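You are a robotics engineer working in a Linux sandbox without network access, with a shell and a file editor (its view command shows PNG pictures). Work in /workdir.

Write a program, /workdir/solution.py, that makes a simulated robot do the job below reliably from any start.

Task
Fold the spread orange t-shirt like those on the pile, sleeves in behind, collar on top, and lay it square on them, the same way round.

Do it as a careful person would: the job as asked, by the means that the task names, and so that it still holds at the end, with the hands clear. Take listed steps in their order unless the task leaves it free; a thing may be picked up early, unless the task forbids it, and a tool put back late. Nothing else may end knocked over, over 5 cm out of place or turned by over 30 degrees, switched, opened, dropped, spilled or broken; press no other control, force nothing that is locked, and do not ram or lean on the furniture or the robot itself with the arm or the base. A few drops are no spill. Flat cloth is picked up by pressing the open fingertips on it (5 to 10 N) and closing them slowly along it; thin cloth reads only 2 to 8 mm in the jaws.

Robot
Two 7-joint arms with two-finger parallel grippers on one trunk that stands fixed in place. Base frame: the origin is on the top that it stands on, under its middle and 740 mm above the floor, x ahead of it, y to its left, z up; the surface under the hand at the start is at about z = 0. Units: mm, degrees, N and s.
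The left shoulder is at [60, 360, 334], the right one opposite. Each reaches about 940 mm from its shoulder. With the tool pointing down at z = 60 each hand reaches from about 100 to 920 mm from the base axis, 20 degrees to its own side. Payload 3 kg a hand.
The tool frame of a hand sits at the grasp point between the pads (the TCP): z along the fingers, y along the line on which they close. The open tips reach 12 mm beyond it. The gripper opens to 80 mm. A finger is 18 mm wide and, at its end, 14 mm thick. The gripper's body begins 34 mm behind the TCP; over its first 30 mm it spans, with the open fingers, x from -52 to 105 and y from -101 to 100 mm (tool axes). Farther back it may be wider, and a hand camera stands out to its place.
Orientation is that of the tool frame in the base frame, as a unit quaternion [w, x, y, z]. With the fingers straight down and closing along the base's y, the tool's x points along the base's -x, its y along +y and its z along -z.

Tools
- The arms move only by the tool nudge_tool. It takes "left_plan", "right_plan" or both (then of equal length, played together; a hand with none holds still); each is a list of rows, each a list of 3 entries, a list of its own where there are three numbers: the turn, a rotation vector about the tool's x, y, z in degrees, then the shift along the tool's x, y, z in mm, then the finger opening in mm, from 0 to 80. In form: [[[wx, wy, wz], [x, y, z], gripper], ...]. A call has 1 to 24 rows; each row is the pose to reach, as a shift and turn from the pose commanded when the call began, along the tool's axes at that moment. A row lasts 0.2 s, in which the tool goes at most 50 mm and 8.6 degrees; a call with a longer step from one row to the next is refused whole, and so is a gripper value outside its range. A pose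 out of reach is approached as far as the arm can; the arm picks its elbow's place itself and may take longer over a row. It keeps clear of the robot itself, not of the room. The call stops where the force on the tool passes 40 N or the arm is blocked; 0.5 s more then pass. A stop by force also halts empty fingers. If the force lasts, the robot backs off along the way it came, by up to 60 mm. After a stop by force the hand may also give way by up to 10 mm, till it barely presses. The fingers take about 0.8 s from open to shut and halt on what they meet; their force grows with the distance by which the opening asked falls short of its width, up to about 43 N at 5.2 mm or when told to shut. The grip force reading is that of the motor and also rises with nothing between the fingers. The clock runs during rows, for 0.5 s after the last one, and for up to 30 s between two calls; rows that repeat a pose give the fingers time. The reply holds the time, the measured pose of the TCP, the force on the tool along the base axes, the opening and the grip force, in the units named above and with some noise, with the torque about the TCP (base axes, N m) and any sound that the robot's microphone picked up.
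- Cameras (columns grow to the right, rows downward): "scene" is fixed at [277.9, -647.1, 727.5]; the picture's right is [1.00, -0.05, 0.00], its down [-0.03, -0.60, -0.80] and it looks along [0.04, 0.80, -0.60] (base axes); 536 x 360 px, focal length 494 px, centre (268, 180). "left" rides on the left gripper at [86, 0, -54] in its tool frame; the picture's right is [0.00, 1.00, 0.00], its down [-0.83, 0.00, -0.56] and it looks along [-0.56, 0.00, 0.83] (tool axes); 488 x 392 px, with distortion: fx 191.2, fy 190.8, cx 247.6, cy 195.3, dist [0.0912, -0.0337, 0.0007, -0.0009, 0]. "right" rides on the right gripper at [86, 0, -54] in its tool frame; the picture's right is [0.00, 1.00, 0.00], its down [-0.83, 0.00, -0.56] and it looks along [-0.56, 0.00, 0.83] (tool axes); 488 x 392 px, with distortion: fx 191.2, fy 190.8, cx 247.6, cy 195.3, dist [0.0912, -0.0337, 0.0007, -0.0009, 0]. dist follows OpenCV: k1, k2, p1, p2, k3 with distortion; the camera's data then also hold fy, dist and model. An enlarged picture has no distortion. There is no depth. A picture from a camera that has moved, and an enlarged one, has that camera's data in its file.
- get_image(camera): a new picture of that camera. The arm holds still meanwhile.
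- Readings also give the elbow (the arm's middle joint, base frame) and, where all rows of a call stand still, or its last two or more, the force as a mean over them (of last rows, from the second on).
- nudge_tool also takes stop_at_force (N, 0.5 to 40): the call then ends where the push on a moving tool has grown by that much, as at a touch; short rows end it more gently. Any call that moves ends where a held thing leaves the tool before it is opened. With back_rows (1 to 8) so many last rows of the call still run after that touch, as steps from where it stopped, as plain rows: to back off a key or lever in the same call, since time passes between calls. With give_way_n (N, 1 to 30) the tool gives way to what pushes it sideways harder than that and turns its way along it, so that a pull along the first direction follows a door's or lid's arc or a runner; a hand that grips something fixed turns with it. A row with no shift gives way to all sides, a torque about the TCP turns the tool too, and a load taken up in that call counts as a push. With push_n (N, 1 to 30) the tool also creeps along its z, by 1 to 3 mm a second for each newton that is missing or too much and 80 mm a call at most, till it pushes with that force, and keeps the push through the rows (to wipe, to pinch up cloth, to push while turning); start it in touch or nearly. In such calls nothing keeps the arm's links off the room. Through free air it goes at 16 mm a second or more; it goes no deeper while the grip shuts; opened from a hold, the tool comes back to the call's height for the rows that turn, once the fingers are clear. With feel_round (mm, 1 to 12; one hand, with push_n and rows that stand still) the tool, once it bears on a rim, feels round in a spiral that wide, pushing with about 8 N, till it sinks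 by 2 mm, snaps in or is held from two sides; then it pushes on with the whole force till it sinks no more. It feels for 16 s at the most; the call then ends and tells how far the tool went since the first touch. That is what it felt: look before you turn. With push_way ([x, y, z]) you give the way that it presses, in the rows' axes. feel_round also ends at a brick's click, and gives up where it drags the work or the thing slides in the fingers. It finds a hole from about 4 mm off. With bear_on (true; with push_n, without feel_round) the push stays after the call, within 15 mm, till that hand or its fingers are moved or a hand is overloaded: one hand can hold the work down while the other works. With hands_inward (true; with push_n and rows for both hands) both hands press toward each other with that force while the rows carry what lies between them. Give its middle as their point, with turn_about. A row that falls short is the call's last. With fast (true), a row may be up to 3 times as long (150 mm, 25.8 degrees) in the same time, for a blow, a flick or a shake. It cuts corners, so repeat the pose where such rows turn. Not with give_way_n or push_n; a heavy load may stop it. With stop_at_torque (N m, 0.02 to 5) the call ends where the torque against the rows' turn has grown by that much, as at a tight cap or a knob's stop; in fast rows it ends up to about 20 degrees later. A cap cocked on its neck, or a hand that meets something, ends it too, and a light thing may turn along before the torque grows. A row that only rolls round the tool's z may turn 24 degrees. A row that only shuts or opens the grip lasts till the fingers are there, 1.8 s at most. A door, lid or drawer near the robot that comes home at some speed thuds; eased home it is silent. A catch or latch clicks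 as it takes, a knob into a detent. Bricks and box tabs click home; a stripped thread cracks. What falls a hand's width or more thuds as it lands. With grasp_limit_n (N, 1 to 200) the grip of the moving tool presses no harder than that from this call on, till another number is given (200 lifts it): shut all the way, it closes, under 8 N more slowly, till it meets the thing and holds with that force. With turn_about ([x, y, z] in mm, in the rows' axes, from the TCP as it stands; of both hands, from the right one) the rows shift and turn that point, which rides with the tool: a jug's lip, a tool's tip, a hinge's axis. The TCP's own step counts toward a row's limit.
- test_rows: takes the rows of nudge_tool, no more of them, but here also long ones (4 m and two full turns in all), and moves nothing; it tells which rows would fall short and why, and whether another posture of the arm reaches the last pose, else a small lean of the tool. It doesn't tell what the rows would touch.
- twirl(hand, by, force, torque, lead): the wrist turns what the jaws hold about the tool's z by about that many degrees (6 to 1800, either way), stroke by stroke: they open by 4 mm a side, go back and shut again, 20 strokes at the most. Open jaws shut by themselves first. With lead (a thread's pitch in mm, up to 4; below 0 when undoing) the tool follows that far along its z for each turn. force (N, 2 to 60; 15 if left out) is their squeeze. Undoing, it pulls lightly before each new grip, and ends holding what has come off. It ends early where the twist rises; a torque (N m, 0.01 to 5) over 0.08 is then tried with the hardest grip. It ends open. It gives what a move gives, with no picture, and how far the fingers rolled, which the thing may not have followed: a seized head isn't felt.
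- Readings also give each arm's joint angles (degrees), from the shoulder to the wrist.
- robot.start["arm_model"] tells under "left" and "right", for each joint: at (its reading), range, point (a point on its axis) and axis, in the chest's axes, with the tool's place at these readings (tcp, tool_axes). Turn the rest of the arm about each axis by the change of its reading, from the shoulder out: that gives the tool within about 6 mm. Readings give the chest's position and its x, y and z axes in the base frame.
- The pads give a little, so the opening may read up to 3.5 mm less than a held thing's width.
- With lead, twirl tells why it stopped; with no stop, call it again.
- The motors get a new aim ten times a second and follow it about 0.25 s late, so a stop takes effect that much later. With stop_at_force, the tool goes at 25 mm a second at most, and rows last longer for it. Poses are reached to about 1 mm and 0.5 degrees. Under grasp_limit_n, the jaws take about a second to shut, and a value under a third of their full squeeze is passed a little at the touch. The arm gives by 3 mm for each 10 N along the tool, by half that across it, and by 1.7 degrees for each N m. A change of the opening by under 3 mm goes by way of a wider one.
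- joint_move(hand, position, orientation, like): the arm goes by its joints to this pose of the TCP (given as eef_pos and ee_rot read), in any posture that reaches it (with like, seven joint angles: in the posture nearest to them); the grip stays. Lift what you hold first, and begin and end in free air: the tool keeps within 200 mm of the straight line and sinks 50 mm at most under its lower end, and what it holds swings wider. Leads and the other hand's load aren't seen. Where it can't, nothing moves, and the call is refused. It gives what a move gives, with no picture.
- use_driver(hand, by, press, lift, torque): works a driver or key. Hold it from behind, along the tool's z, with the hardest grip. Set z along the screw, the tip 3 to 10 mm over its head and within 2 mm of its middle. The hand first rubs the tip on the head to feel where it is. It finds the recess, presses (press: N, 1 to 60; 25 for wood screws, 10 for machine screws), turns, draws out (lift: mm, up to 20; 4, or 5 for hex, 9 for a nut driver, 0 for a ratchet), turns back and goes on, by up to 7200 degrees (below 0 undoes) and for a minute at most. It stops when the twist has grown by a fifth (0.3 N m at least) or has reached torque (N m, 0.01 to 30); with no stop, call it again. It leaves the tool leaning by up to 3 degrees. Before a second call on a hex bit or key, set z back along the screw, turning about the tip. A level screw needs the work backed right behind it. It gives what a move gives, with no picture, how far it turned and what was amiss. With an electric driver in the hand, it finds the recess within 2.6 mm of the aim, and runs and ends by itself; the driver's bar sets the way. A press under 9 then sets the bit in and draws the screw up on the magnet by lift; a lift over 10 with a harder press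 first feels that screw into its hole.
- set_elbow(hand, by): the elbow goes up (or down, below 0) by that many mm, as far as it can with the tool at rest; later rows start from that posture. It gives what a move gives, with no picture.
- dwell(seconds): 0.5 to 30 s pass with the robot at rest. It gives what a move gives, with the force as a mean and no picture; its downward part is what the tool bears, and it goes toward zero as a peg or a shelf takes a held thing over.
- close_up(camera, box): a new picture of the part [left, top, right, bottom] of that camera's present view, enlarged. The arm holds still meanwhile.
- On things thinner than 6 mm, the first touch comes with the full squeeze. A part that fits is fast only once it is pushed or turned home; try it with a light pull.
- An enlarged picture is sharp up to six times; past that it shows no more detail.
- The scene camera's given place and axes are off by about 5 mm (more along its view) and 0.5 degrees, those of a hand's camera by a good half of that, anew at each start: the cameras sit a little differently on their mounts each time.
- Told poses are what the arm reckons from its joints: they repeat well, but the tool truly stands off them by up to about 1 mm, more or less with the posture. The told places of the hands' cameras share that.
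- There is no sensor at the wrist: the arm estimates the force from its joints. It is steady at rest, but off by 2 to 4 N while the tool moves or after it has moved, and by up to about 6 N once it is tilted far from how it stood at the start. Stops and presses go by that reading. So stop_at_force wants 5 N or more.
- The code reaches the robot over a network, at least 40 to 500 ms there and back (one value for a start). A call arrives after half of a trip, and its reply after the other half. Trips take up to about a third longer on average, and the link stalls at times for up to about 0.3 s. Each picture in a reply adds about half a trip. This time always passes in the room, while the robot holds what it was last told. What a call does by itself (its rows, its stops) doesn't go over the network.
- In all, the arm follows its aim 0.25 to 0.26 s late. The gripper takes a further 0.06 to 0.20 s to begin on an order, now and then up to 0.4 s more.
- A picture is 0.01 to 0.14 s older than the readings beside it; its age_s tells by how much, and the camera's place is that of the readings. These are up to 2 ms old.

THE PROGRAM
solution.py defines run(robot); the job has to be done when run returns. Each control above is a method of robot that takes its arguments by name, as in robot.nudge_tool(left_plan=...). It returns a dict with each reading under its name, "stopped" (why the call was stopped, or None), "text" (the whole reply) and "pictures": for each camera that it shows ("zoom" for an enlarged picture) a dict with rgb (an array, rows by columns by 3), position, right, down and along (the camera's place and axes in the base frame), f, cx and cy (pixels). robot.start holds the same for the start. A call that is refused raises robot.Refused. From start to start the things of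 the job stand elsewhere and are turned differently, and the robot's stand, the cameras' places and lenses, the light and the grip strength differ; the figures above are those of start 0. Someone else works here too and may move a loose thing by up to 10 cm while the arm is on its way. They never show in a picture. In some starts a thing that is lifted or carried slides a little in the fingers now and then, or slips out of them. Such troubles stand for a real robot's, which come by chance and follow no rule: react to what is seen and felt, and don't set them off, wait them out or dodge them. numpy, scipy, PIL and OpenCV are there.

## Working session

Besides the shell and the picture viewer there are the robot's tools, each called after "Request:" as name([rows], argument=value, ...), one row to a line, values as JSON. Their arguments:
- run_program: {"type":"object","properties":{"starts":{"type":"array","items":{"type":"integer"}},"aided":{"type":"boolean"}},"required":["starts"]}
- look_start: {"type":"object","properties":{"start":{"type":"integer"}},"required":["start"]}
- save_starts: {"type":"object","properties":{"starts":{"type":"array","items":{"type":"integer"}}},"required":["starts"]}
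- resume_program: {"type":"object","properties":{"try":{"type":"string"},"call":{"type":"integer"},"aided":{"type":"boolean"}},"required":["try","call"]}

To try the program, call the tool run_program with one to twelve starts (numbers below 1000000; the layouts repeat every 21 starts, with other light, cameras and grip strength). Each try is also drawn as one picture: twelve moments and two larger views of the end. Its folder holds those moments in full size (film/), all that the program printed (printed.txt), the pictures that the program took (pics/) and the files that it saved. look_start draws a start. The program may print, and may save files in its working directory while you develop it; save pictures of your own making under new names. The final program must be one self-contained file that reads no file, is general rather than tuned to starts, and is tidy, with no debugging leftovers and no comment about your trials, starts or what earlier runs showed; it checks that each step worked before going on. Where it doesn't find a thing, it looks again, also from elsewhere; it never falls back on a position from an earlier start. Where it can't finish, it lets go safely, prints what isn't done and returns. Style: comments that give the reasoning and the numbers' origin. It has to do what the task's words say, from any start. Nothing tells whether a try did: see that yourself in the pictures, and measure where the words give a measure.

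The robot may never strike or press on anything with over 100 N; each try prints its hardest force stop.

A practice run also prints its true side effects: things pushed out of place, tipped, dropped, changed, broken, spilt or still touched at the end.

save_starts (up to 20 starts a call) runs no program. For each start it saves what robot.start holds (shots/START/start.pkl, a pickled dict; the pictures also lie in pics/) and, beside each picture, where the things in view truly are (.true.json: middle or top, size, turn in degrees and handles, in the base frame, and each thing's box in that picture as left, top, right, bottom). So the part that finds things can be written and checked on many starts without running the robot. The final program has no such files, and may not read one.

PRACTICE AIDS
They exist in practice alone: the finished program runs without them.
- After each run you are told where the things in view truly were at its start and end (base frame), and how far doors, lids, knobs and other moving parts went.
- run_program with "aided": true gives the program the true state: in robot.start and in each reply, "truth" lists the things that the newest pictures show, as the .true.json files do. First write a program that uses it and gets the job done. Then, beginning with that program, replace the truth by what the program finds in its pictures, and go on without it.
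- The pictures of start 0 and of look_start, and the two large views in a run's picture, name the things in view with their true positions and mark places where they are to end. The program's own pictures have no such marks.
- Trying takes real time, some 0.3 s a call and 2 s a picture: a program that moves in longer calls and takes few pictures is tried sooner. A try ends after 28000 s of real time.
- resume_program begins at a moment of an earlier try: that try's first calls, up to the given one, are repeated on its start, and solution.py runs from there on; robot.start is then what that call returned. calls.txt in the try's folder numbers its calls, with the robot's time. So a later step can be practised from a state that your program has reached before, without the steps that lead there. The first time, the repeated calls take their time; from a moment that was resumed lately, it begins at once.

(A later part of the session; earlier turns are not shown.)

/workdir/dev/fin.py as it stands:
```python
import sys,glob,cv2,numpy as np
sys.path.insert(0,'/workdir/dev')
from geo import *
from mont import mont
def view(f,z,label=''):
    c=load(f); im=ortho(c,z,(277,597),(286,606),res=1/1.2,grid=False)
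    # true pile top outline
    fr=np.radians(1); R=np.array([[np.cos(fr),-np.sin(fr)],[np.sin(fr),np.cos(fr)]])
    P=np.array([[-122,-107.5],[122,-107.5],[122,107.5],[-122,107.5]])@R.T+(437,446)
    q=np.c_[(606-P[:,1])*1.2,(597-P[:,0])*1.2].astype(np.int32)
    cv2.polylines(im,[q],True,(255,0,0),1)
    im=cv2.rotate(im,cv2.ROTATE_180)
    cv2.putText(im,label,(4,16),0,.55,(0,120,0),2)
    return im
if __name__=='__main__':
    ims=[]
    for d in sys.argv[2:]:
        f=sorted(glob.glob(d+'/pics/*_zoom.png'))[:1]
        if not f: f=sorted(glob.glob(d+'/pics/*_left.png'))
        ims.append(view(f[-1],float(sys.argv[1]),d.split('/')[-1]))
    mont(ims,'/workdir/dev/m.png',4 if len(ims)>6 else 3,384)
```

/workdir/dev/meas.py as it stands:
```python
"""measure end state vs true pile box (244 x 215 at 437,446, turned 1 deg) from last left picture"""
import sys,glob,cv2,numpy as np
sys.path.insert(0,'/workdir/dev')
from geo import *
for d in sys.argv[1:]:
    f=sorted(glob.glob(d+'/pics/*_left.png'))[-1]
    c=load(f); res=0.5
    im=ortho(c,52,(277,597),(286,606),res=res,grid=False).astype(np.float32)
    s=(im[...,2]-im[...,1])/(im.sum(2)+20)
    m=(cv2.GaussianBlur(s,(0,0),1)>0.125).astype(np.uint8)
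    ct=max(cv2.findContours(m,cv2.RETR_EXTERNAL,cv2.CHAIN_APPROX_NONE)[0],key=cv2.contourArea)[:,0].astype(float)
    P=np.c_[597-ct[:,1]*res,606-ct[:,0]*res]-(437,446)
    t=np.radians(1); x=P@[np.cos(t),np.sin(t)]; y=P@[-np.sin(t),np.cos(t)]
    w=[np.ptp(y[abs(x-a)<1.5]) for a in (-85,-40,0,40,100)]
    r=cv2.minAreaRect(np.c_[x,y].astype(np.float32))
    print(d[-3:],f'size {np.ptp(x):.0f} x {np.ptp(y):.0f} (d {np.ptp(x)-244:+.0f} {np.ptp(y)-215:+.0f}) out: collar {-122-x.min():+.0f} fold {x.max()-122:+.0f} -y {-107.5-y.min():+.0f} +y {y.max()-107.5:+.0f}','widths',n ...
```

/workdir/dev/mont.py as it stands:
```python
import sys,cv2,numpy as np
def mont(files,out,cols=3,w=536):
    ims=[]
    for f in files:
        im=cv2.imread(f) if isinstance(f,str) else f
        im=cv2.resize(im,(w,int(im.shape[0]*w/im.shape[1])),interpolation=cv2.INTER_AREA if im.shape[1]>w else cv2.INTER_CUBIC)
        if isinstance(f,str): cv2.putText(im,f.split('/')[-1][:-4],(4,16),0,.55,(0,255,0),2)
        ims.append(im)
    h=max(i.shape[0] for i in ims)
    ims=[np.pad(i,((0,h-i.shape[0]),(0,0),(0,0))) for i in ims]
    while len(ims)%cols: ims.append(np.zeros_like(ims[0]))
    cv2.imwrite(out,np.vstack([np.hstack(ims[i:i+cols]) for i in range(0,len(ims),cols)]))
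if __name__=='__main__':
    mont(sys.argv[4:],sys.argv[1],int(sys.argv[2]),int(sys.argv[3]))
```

Request:
resume_program(try="054_start5006", call=91)

```text
start 5006: the program ran to its end; ended at 231 s after 24 calls; force stops 0; side effects: none; picture: runs/057_start5006/film.png
truly, at the start (base frame, mm): spread orange t-shirt middle [307.0, -22.0, 2.0], its own corners (two of the hem, then the upper outer ends) [[49.0, 162.0, 2.0], [46.0, -203.0, 3.0], [432.0, -297.0, 3.0], [436.0, 251.0, 3.0]], the middle of its top edge [531.0, -24.0, 2.0], 100% lying open; folded orange t-shirt middle [437.0, 446.0, 31.0], turned 91.0 degrees
truly, at the end (base frame, mm): spread orange t-shirt middle [447.0, 446.0, 52.0], its own corners (two of the hem, then the upper outer ends) [[322.0, 373.0, 52.0], [320.0, 478.0, 52.0], [394.0, 426.0, 50.0], [411.0, 470.0, 56.0]], the middle of its top edge [334.0, 450.0, 48.0], 28% lying open; folded orange t-shirt middle [438.0, 446.0, 31.0], turned 91.0 degrees; folded orange t-shirt middle [440.0, 442.0, 10.0], turned 89.0 degrees
before +y 16.7 at 53 -y 8.2 at 44
lean (0, 0) pressed [61.4 62.3]
before +y 9.8 at 103 -y 6.3 at 55
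lean (0, 0) pressed [61.4 61.8]
after +y 4.9 at 43 -y 6.3 at 54
```

Request:
resume_program(try="054_start4020", call=89)

```text
start 4020: the program crashed; ended at 194 s after 16 calls; force stops 0; side effects: none; picture: runs/058_start4020/film.png
truly, at the start (base frame, mm): spread orange t-shirt middle [302.0, -63.0, 2.0], its own corners (two of the hem, then the upper outer ends) [[60.0, 143.0, 2.0], [27.0, -220.0, 3.0], [403.0, -348.0, 3.0], [454.0, 199.0, 3.0]], the middle of its top edge [525.0, -84.0, 2.0], 100% lying open
truly, at the end (base frame, mm): spread orange t-shirt middle [447.0, 448.0, 53.0], its own corners (two of the hem, then the upper outer ends) [[320.0, 419.0, 52.0], [317.0, 504.0, 52.0], [409.0, 421.0, 52.0], [397.0, 474.0, 51.0]], the middle of its top edge [333.0, 453.0, 51.0], 29% lying open; folded orange t-shirt middle [437.0, 446.0, 31.0], turned 91.0 degrees; folded orange t-shirt middle [440.0, 442.0, 10.0], turned 89.0 degrees; grey drum roller middle [255.0, 786.0, 30.0], turned 90.0 degrees; grey drum roller middle [255.0, 854.0, 30.0], turned 90.0 degrees; grey drum roller middle [105.0, 822.0, 30.0], turned 90.0 degrees
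before +y 16.8 at 51 -y 0.2 at 105
lean (0, 0) pressed [62.6 60.9]
before +y 12.7 at 54 -y 0.4 at 57
Traceback (most recent call last):
  File "solution.py", line 773, in run
    if 'dev_run' in globals(): return dev_run(spy)
                                      ~~~~~~~^^^^^
  File "solution.py", line 797, in dev_run
    A.move(ways_in, hands(inside, above), opening=v['open'])
    ~~~~~~^^^^^^^^^^^^^^^^^^^^^^^^^^^^^^^^^^^^^^^^^^^^^^^^^^
  File "solution.py", line 328, in move
    self._play(part, **options)
    ~~~~~~~~~~^^^^^^^^^^^^^^^^^
  File "solution.py", line 311, in _play
    raise Trouble(f"a move was stopped: {self.now['stopped']}")
<run_path>.Trouble: a move was stopped: stopped in row 19 (left hand): the arm was blocked (arm near the other arm); the commanded pose is now the measured one
```

```bash
cd /workdir && cp dev/main.py solution.py && python3 - <<'E'
import sys; sys.path.insert(0,'dev')
from fin import view
from mont import mont
import glob,cv2
ims=[]
for d,n in [('057_start5006',3),('058_start4020',2)]:
    fs=sorted(glob.glob(f'runs/{d}/pics/*_left.png'))[-n:]
    ims+= [view(f,54,d+' '+t) for f,t in zip(fs,('before','-16','-26'))]
mont(ims,'dev/m.png',3,500)
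E
tail -4 runs/058_start4020/log.txt | cut -c1-330; grep -m3 "rows=" runs/058_start4020/log.txt | cut -c1-250
```

```text
[11] rows=16  t=181.8 real=96  | [375, 545, 58] F1.6 w43.8 g0.1 J[21, 15, -41, 158, 45, 14, -152] | [378, 334, 57] F-1.5 w44.2 g0.1 J[57, 61, 12, 64, -13, 56, -20]
[12] rows=11  t=184.7 real=105  | [474, 646, 250] F0.5 w43.8 g0.1 J[59, 18, -95, 132, 24, 52, -97] | [480, 247, 250] F-2.6 w44.2 g0.0 J[51, 39, 6, 73, -4, 68, 12]
[13] rows=12  t=187.8 real=107  | [502, 445, 341] F0.1 w79.7 g0.2 J[80, 44, -105, 120, 32, 92, -41] | [480, -260, 279] F-1.7 w80.0 g0.0 J[28, -17, -14, 145, -5, 51, 17]
[16] rows=19  t=193.7 real=113 stopped in row 19 (left hand): the arm was blocked (arm near the other arm); the commanded pose is now the measured one | [400, 560, 144] F-0.5 w43.8 g0.0 J[114, 5, -143, 157, 7, 27, -114] | [404, 332, 142] F-2.3 w44.2 g0.0 J[57, 56, 11, 61, -10, 64, -12] left hand out of reach, approached as far a
[1] rows=1  t=163.9 real=1  | [502, 445, 342] F-0.5 w79.7 g0.1 J[1, -6, -10, 122, -4, 82, -8] | [480, -259, 280] F-0.9 w80.0 g0.1 J[28, -17, -15, 144, -5, 52, 17]
[4] rows=19  t=169.6 real=6  | [376, 532, 110] F1.3 w43.8 g0.1 J[47, -11, -83, 162, -31, 22, -96] | [381, 358, 110] F-0.6 w44.2 g0.0 J[59, 63, 13, 53, -12, 65, -20]
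[5] rows=2  t=170.9 real=12  | [375, 531, 72] F2.0 w43.8 g0.1 J[89, -12, -127, 160, -40, 16, -89] | [379, 359, 71] F-1.4 w44.2 g0.1 J[60, 66, 12, 53, -13, 62, -20]
```

View /workdir/dev/m.png

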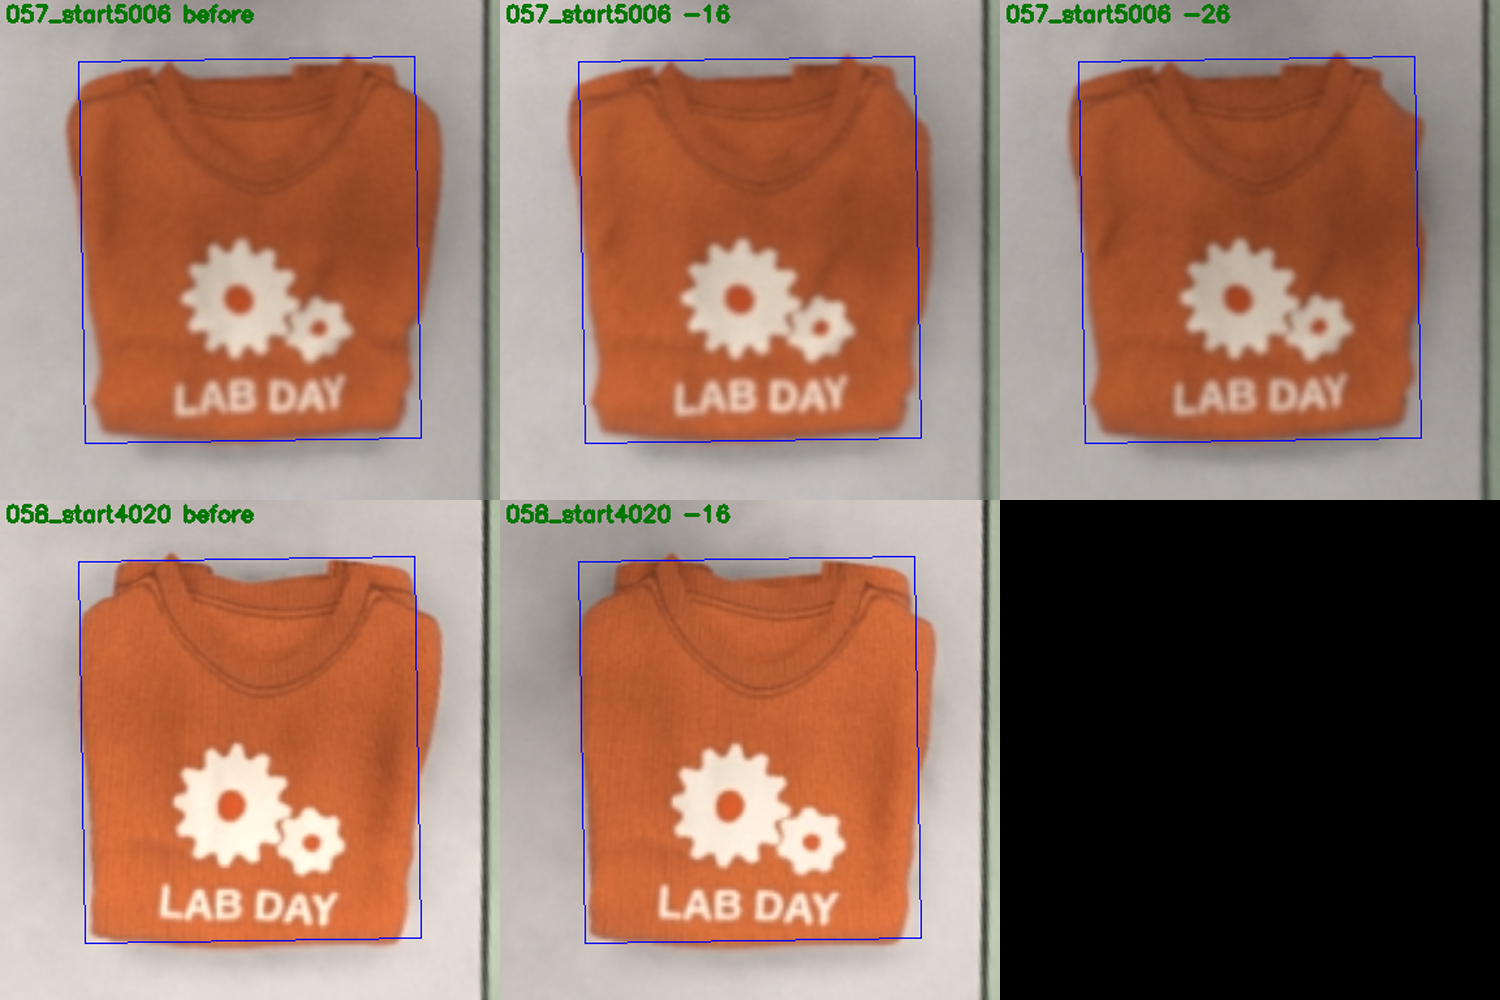

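```bash
cd /workdir && cp dev/main.py solution.py && cmp solution.py runs/054_start5000/solution.py && echo same
```

```text
same
```

Request:
run_program(starts=[5011,5012,5013,5014,5015,5016,5017,5018,5019,5020])

```text
start 5011: the program ran to its end; ended at 172 s after 92 calls; force stops 0; side effects: none; picture: runs/059_start5011/film.png
truly, at the start (base frame, mm): spread orange t-shirt middle [327.0, 1.0, 2.0], its own corners (two of the hem, then the upper outer ends) [[39.0, 135.0, 2.0], [103.0, -224.0, 3.0], [499.0, -248.0, 3.0], [404.0, 293.0, 3.0]], the middle of its top edge [548.0, 39.0, 2.0], 100% lying open; folded orange t-shirt middle [437.0, 446.0, 31.0], turned 91.0 degrees; folded orange t-shirt middle [440.0, 442.0, 10.0], turned 89.0 degrees
truly, at the end (base frame, mm): spread orange t-shirt middle [445.0, 445.0, 54.0], its own corners (two of the hem, then the upper outer ends) [[319.0, 392.0, 55.0], [316.0, 470.0, 53.0], [402.0, 435.0, 48.0], [411.0, 475.0, 54.0]], the middle of its top edge [330.0, 451.0, 57.0], 27% lying open; folded orange t-shirt middle [437.0, 446.0, 31.0], turned 91.0 degrees; folded orange t-shirt middle [440.0, 442.0, 10.0], turned 89.0 degrees
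The shirt lies folded on the pile.

start 5012: the program ran to its end; ended at 222 s after 100 calls; force stops 0; side effects: none; picture: runs/059_start5012/film.png
truly, at the start (base frame, mm): spread orange t-shirt middle [308.0, -31.0, 2.0], its own corners (two of the hem, then the upper outer ends) [[52.0, 156.0, 2.0], [45.0, -208.0, 3.0], [429.0, -308.0, 3.0], [440.0, 241.0, 3.0]], the middle of its top edge [532.0, -35.0, 2.0], 100% lying open; folded orange t-shirt middle [437.0, 446.0, 31.0], turned 91.0 degrees; folded orange t-shirt middle [440.0, 442.0, 10.0], turned 89.0 degrees
truly, at the end (base frame, mm): spread orange t-shirt middle [452.0, 445.0, 53.0], its own corners (two of the hem, then the upper outer ends) [[319.0, 406.0, 54.0], [323.0, 488.0, 56.0], [419.0, 407.0, 50.0], [416.0, 490.0, 56.0]], the middle of its top edge [341.0, 428.0, 49.0], 28% lying open
The shirt lies folded on the pile.

start 5013: the program ran to its end; ended at 155 s after 89 calls; force stops 0; side effects: none; picture: runs/059_start5013/film.png
truly, at the start (base frame, mm): spread orange t-shirt middle [304.0, -60.0, 2.0], its own corners (two of the hem, then the upper outer ends) [[38.0, 113.0, 2.0], [51.0, -251.0, 3.0], [441.0, -329.0, 3.0], [421.0, 219.0, 3.0]], the middle of its top edge [528.0, -51.0, 2.0], 100% lying open; folded orange t-shirt middle [437.0, 446.0, 31.0], turned 91.0 degrees; folded orange t-shirt middle [440.0, 442.0, 10.0], turned 89.0 degrees
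truly, at the end (base frame, mm): spread orange t-shirt middle [449.0, 449.0, 54.0], its own corners (two of the hem, then the upper outer ends) [[317.0, 363.0, 51.0], [320.0, 479.0, 51.0], [406.0, 450.0, 46.0], [422.0, 503.0, 55.0]], the middle of its top edge [333.0, 457.0, 53.0], 28% lying open; folded orange t-shirt middle [437.0, 446.0, 31.0], turned 91.0 degrees; folded orange t-shirt middle [440.0, 442.0, 10.0], turned 89.0 degrees
The shirt lies folded on the pile.

start 5014: the program ran to its end; ended at 174 s after 89 calls; force stops 0; side effects: none; picture: runs/059_start5014/film.png
truly, at the start (base frame, mm): spread orange t-shirt middle [375.0, -5.0, 2.0], its own corners (two of the hem, then the upper outer ends) [[94.0, 142.0, 2.0], [141.0, -219.0, 3.0], [536.0, -260.0, 3.0], [465.0, 284.0, 3.0]], the middle of its top edge [597.0, 24.0, 2.0], 100% lying open; folded orange t-shirt middle [437.0, 446.0, 31.0], turned 91.0 degrees; folded orange t-shirt middle [440.0, 442.0, 10.0], turned 89.0 degrees
truly, at the end (base frame, mm): spread orange t-shirt middle [449.0, 448.0, 52.0], its own corners (two of the hem, then the upper outer ends) [[316.0, 383.0, 54.0], [321.0, 495.0, 51.0], [406.0, 453.0, 46.0], [421.0, 485.0, 57.0]], the middle of its top edge [332.0, 454.0, 53.0], 28% lying open
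The shirt lies folded on the pile.

start 5015: the program ran to its end; ended at 179 s after 98 calls; force stops 0; side effects: none; picture: runs/059_start5015/film.png
truly, at the start (base frame, mm): spread orange t-shirt middle [340.0, -64.0, 2.0], its own corners (two of the hem, then the upper outer ends) [[94.0, 137.0, 2.0], [68.0, -227.0, 3.0], [447.0, -346.0, 3.0], [486.0, 201.0, 3.0]], the middle of its top edge [563.0, -80.0, 2.0], 100% lying open; folded orange t-shirt middle [437.0, 446.0, 31.0], turned 91.0 degrees; folded orange t-shirt middle [440.0, 442.0, 10.0], turned 89.0 degrees
truly, at the end (base frame, mm): spread orange t-shirt middle [448.0, 448.0, 52.0], its own corners (two of the hem, then the upper outer ends) [[319.0, 375.0, 51.0], [322.0, 483.0, 52.0], [402.0, 408.0, 47.0], [414.0, 492.0, 55.0]], the middle of its top edge [334.0, 451.0, 48.0], 28% lying open; folded orange t-shirt middle [438.0, 447.0, 31.0], turned 91.0 degrees; folded orange t-shirt middle [440.0, 444.0, 10.0], turned 88.0 degrees
The shirt lies folded on the pile.

start 5016: the program ran to its end; ended at 183 s after 96 calls; force stops 0; side effects: none; picture: runs/059_start5016/film.png
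truly, at the start (base frame, mm): spread orange t-shirt middle [361.0, -11.0, 2.0], its own corners (two of the hem, then the upper outer ends) [[88.0, 150.0, 2.0], [116.0, -213.0, 3.0], [509.0, -275.0, 3.0], [466.0, 272.0, 2.0]], the middle of its top edge [584.0, 6.0, 2.0], 100% lying open; folded orange t-shirt middle [437.0, 446.0, 31.0], turned 91.0 degrees; folded orange t-shirt middle [440.0, 442.0, 10.0], turned 89.0 degrees
truly, at the end (base frame, mm): spread orange t-shirt middle [442.0, 446.0, 52.0], its own corners (two of the hem, then the upper outer ends) [[315.0, 359.0, 54.0], [316.0, 480.0, 52.0], [398.0, 404.0, 47.0], [405.0, 472.0, 54.0]], the middle of its top edge [327.0, 452.0, 48.0], 28% lying open; folded orange t-shirt middle [438.0, 449.0, 31.0], turned 90.0 degrees; folded orange t-shirt middle [441.0, 446.0, 10.0], turned 88.0 degrees
The shirt lies folded on the pile.

start 5017: the program ran to its end; ended at 213 s after 96 calls; force stops 0; side effects: none; picture: runs/059_start5017/film.png
truly, at the start (base frame, mm): spread orange t-shirt middle [320.0, -53.0, 2.0], its own corners (two of the hem, then the upper outer ends) [[87.0, 162.0, 2.0], [38.0, -200.0, 3.0], [409.0, -342.0, 2.0], [482.0, 202.0, 2.0]], the middle of its top edge [542.0, -83.0, 2.0], 100% lying open; folded orange t-shirt middle [437.0, 446.0, 31.0], turned 91.0 degrees; folded orange t-shirt middle [440.0, 442.0, 10.0], turned 89.0 degrees
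truly, at the end (base frame, mm): spread orange t-shirt middle [446.0, 447.0, 53.0], its own corners (two of the hem, then the upper outer ends) [[319.0, 396.0, 54.0], [319.0, 490.0, 51.0], [391.0, 459.0, 47.0], [406.0, 477.0, 58.0]], the middle of its top edge [330.0, 451.0, 58.0], 28% lying open; folded orange t-shirt middle [437.0, 446.0, 31.0], turned 91.0 degrees; folded orange t-shirt middle [440.0, 442.0, 10.0], turned 89.0 degrees
The shirt lies folded on the pile.

start 5018: the program ran to its end; ended at 175 s after 98 calls; force stops 0; side effects: none; picture: runs/059_start5018/film.png
truly, at the start (base frame, mm): spread orange t-shirt middle [309.0, -82.0, 2.0], its own corners (two of the hem, then the upper outer ends) [[78.0, 136.0, 2.0], [26.0, -225.0, 3.0], [395.0, -372.0, 2.0], [474.0, 171.0, 3.0]], the middle of its top edge [531.0, -115.0, 2.0], 100% lying open; folded orange t-shirt middle [437.0, 446.0, 31.0], turned 91.0 degrees; folded orange t-shirt middle [440.0, 442.0, 10.0], turned 89.0 degrees
truly, at the end (base frame, mm): spread orange t-shirt middle [439.0, 447.0, 53.0], its own corners (two of the hem, then the upper outer ends) [[311.0, 388.0, 54.0], [314.0, 494.0, 48.0], [401.0, 442.0, 52.0], [400.0, 483.0, 56.0]], the middle of its top edge [326.0, 447.0, 46.0], 28% lying open; folded orange t-shirt middle [438.0, 446.0, 31.0], turned 91.0 degrees; folded orange t-shirt middle [441.0, 442.0, 10.0], turned 89.0 degrees
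The shirt lies folded on the pile.

start 5019: the program ran to its end; ended at 185 s after 98 calls; force stops 0; side effects: none; picture: runs/059_start5019/film.png
truly, at the start (base frame, mm): spread orange t-shirt middle [355.0, -4.0, 2.0], its own corners (two of the hem, then the upper outer ends) [[80.0, 153.0, 2.0], [113.0, -210.0, 3.0], [507.0, -266.0, 3.0], [456.0, 281.0, 3.0]], the middle of its top edge [578.0, 17.0, 2.0], 100% lying open; folded orange t-shirt middle [437.0, 446.0, 31.0], turned 91.0 degrees; folded orange t-shirt middle [440.0, 442.0, 10.0], turned 89.0 degrees
truly, at the end (base frame, mm): spread orange t-shirt middle [443.0, 447.0, 52.0], its own corners (two of the hem, then the upper outer ends) [[316.0, 385.0, 51.0], [315.0, 478.0, 51.0], [388.0, 456.0, 48.0], [407.0, 477.0, 58.0]], the middle of its top edge [327.0, 448.0, 51.0], 28% lying open; folded orange t-shirt middle [437.0, 446.0, 31.0], turned 91.0 degrees; folded orange t-shirt middle [440.0, 442.0, 10.0], turned 89.0 degrees
The shirt lies folded on the pile.

start 5020: the program ran to its end; ended at 173 s after 97 calls; force stops 0; side effects: none; picture: runs/059_start5020/film.png
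truly, at the start (base frame, mm): spread orange t-shirt middle [309.0, -90.0, 2.0], its own corners (two of the hem, then the upper outer ends) [[81.0, 130.0, 2.0], [24.0, -230.0, 3.0], [391.0, -381.0, 3.0], [477.0, 161.0, 3.0]], the middle of its top edge [530.0, -125.0, 2.0], 100% lying open
truly, at the end (base frame, mm): spread orange t-shirt middle [440.0, 445.0, 52.0], its own corners (two of the hem, then the upper outer ends) [[314.0, 382.0, 51.0], [315.0, 478.0, 52.0], [391.0, 402.0, 49.0], [398.0, 479.0, 56.0]], the middle of its top edge [326.0, 452.0, 48.0], 28% lying open; folded orange t-shirt middle [437.0, 446.0, 31.0], turned 91.0 degrees; folded orange t-shirt middle [440.0, 442.0, 10.0], turned 89.0 degrees
The shirt lies folded on the pile.
```

```bash
cd /workdir && python3 dev/meas.py runs/059_start*; python3 dev/fin.py 60 runs/059_start*; cmp solution.py dev/main.py && cmp solution.py runs/059_start5020/solution.py && echo same; grep -n -E "open\(|truth|import |pickle|imwrite|start[0-9]" solution.py; awk 'length>100' solution.py | wc -l
```

```text
011 size 248 x 217 (d +4 +2) out: collar +0 fold +4 -y +1 +y +0 widths [213 213 206 200 192] minrect [217. 247.] 89.0
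012 size 250 x 220 (d +6 +5) out: collar -6 fold +12 -y +7 +y -2 widths [210 217 212 207 197] minrect [220. 250.] 89.0
013 size 252 x 221 (d +8 +6) out: collar +4 fold +4 -y +2 +y +5 widths [221 214 207 201 198] minrect [221. 249.] 87.4
014 size 254 x 218 (d +10 +3) out: collar +1 fold +10 -y -3 +y +7 widths [217 215 214 206 198] minrect [217. 250.] 88.3
015 size 252 x 224 (d +8 +9) out: collar -0 fold +8 -y +7 +y +2 widths [220 221 215 209 200] minrect [224. 251.] 89.9
016 size 243 x 214 (d -1 -1) out: collar -3 fold +2 -y +0 +y -2 widths [209 211 209 199 190] minrect [243. 214.] 0.8
017 size 250 x 223 (d +6 +8) out: collar +2 fold +4 -y +3 +y +5 widths [214 221 219 211 203] minrect [223. 249.] 89.0
018 size 239 x 218 (d -5 +3) out: collar +0 fold -5 -y -2 +y +5 widths [215 215 209 200 194] minrect [218. 239.] 89.8
019 size 250 x 217 (d +6 +2) out: collar +4 fold +1 -y -1 +y +3 widths [208 214 213 208 201] minrect [249. 217.] 1.8
020 size 246 x 220 (d +2 +5) out: collar +6 fold -4 -y +2 +y +3 widths [217 215 214 203 194] minrect [220. 245.] 89.5
same
20:from contextlib import suppress
21:from dataclasses import dataclass
23:import cv2
24:import numpy as np
25:from scipy.spatial.transform import Rotation
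26:from scipy.stats import theilslopes
0
```

View /workdir/dev/m.png

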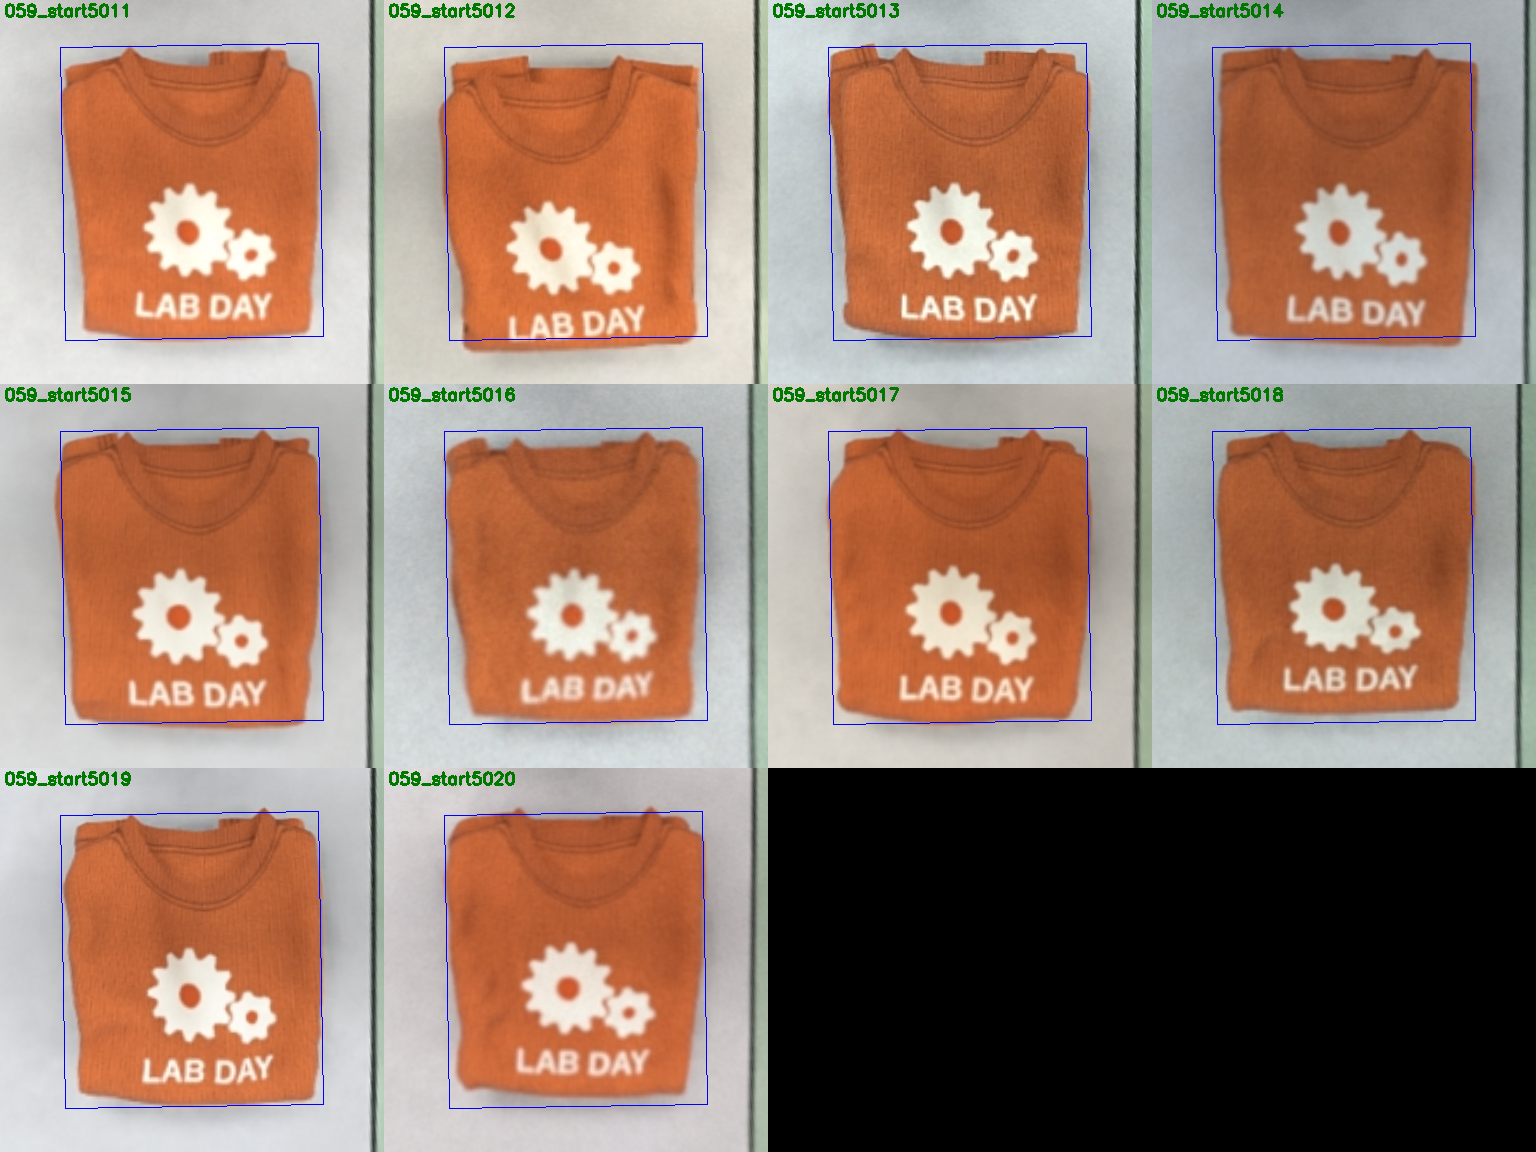

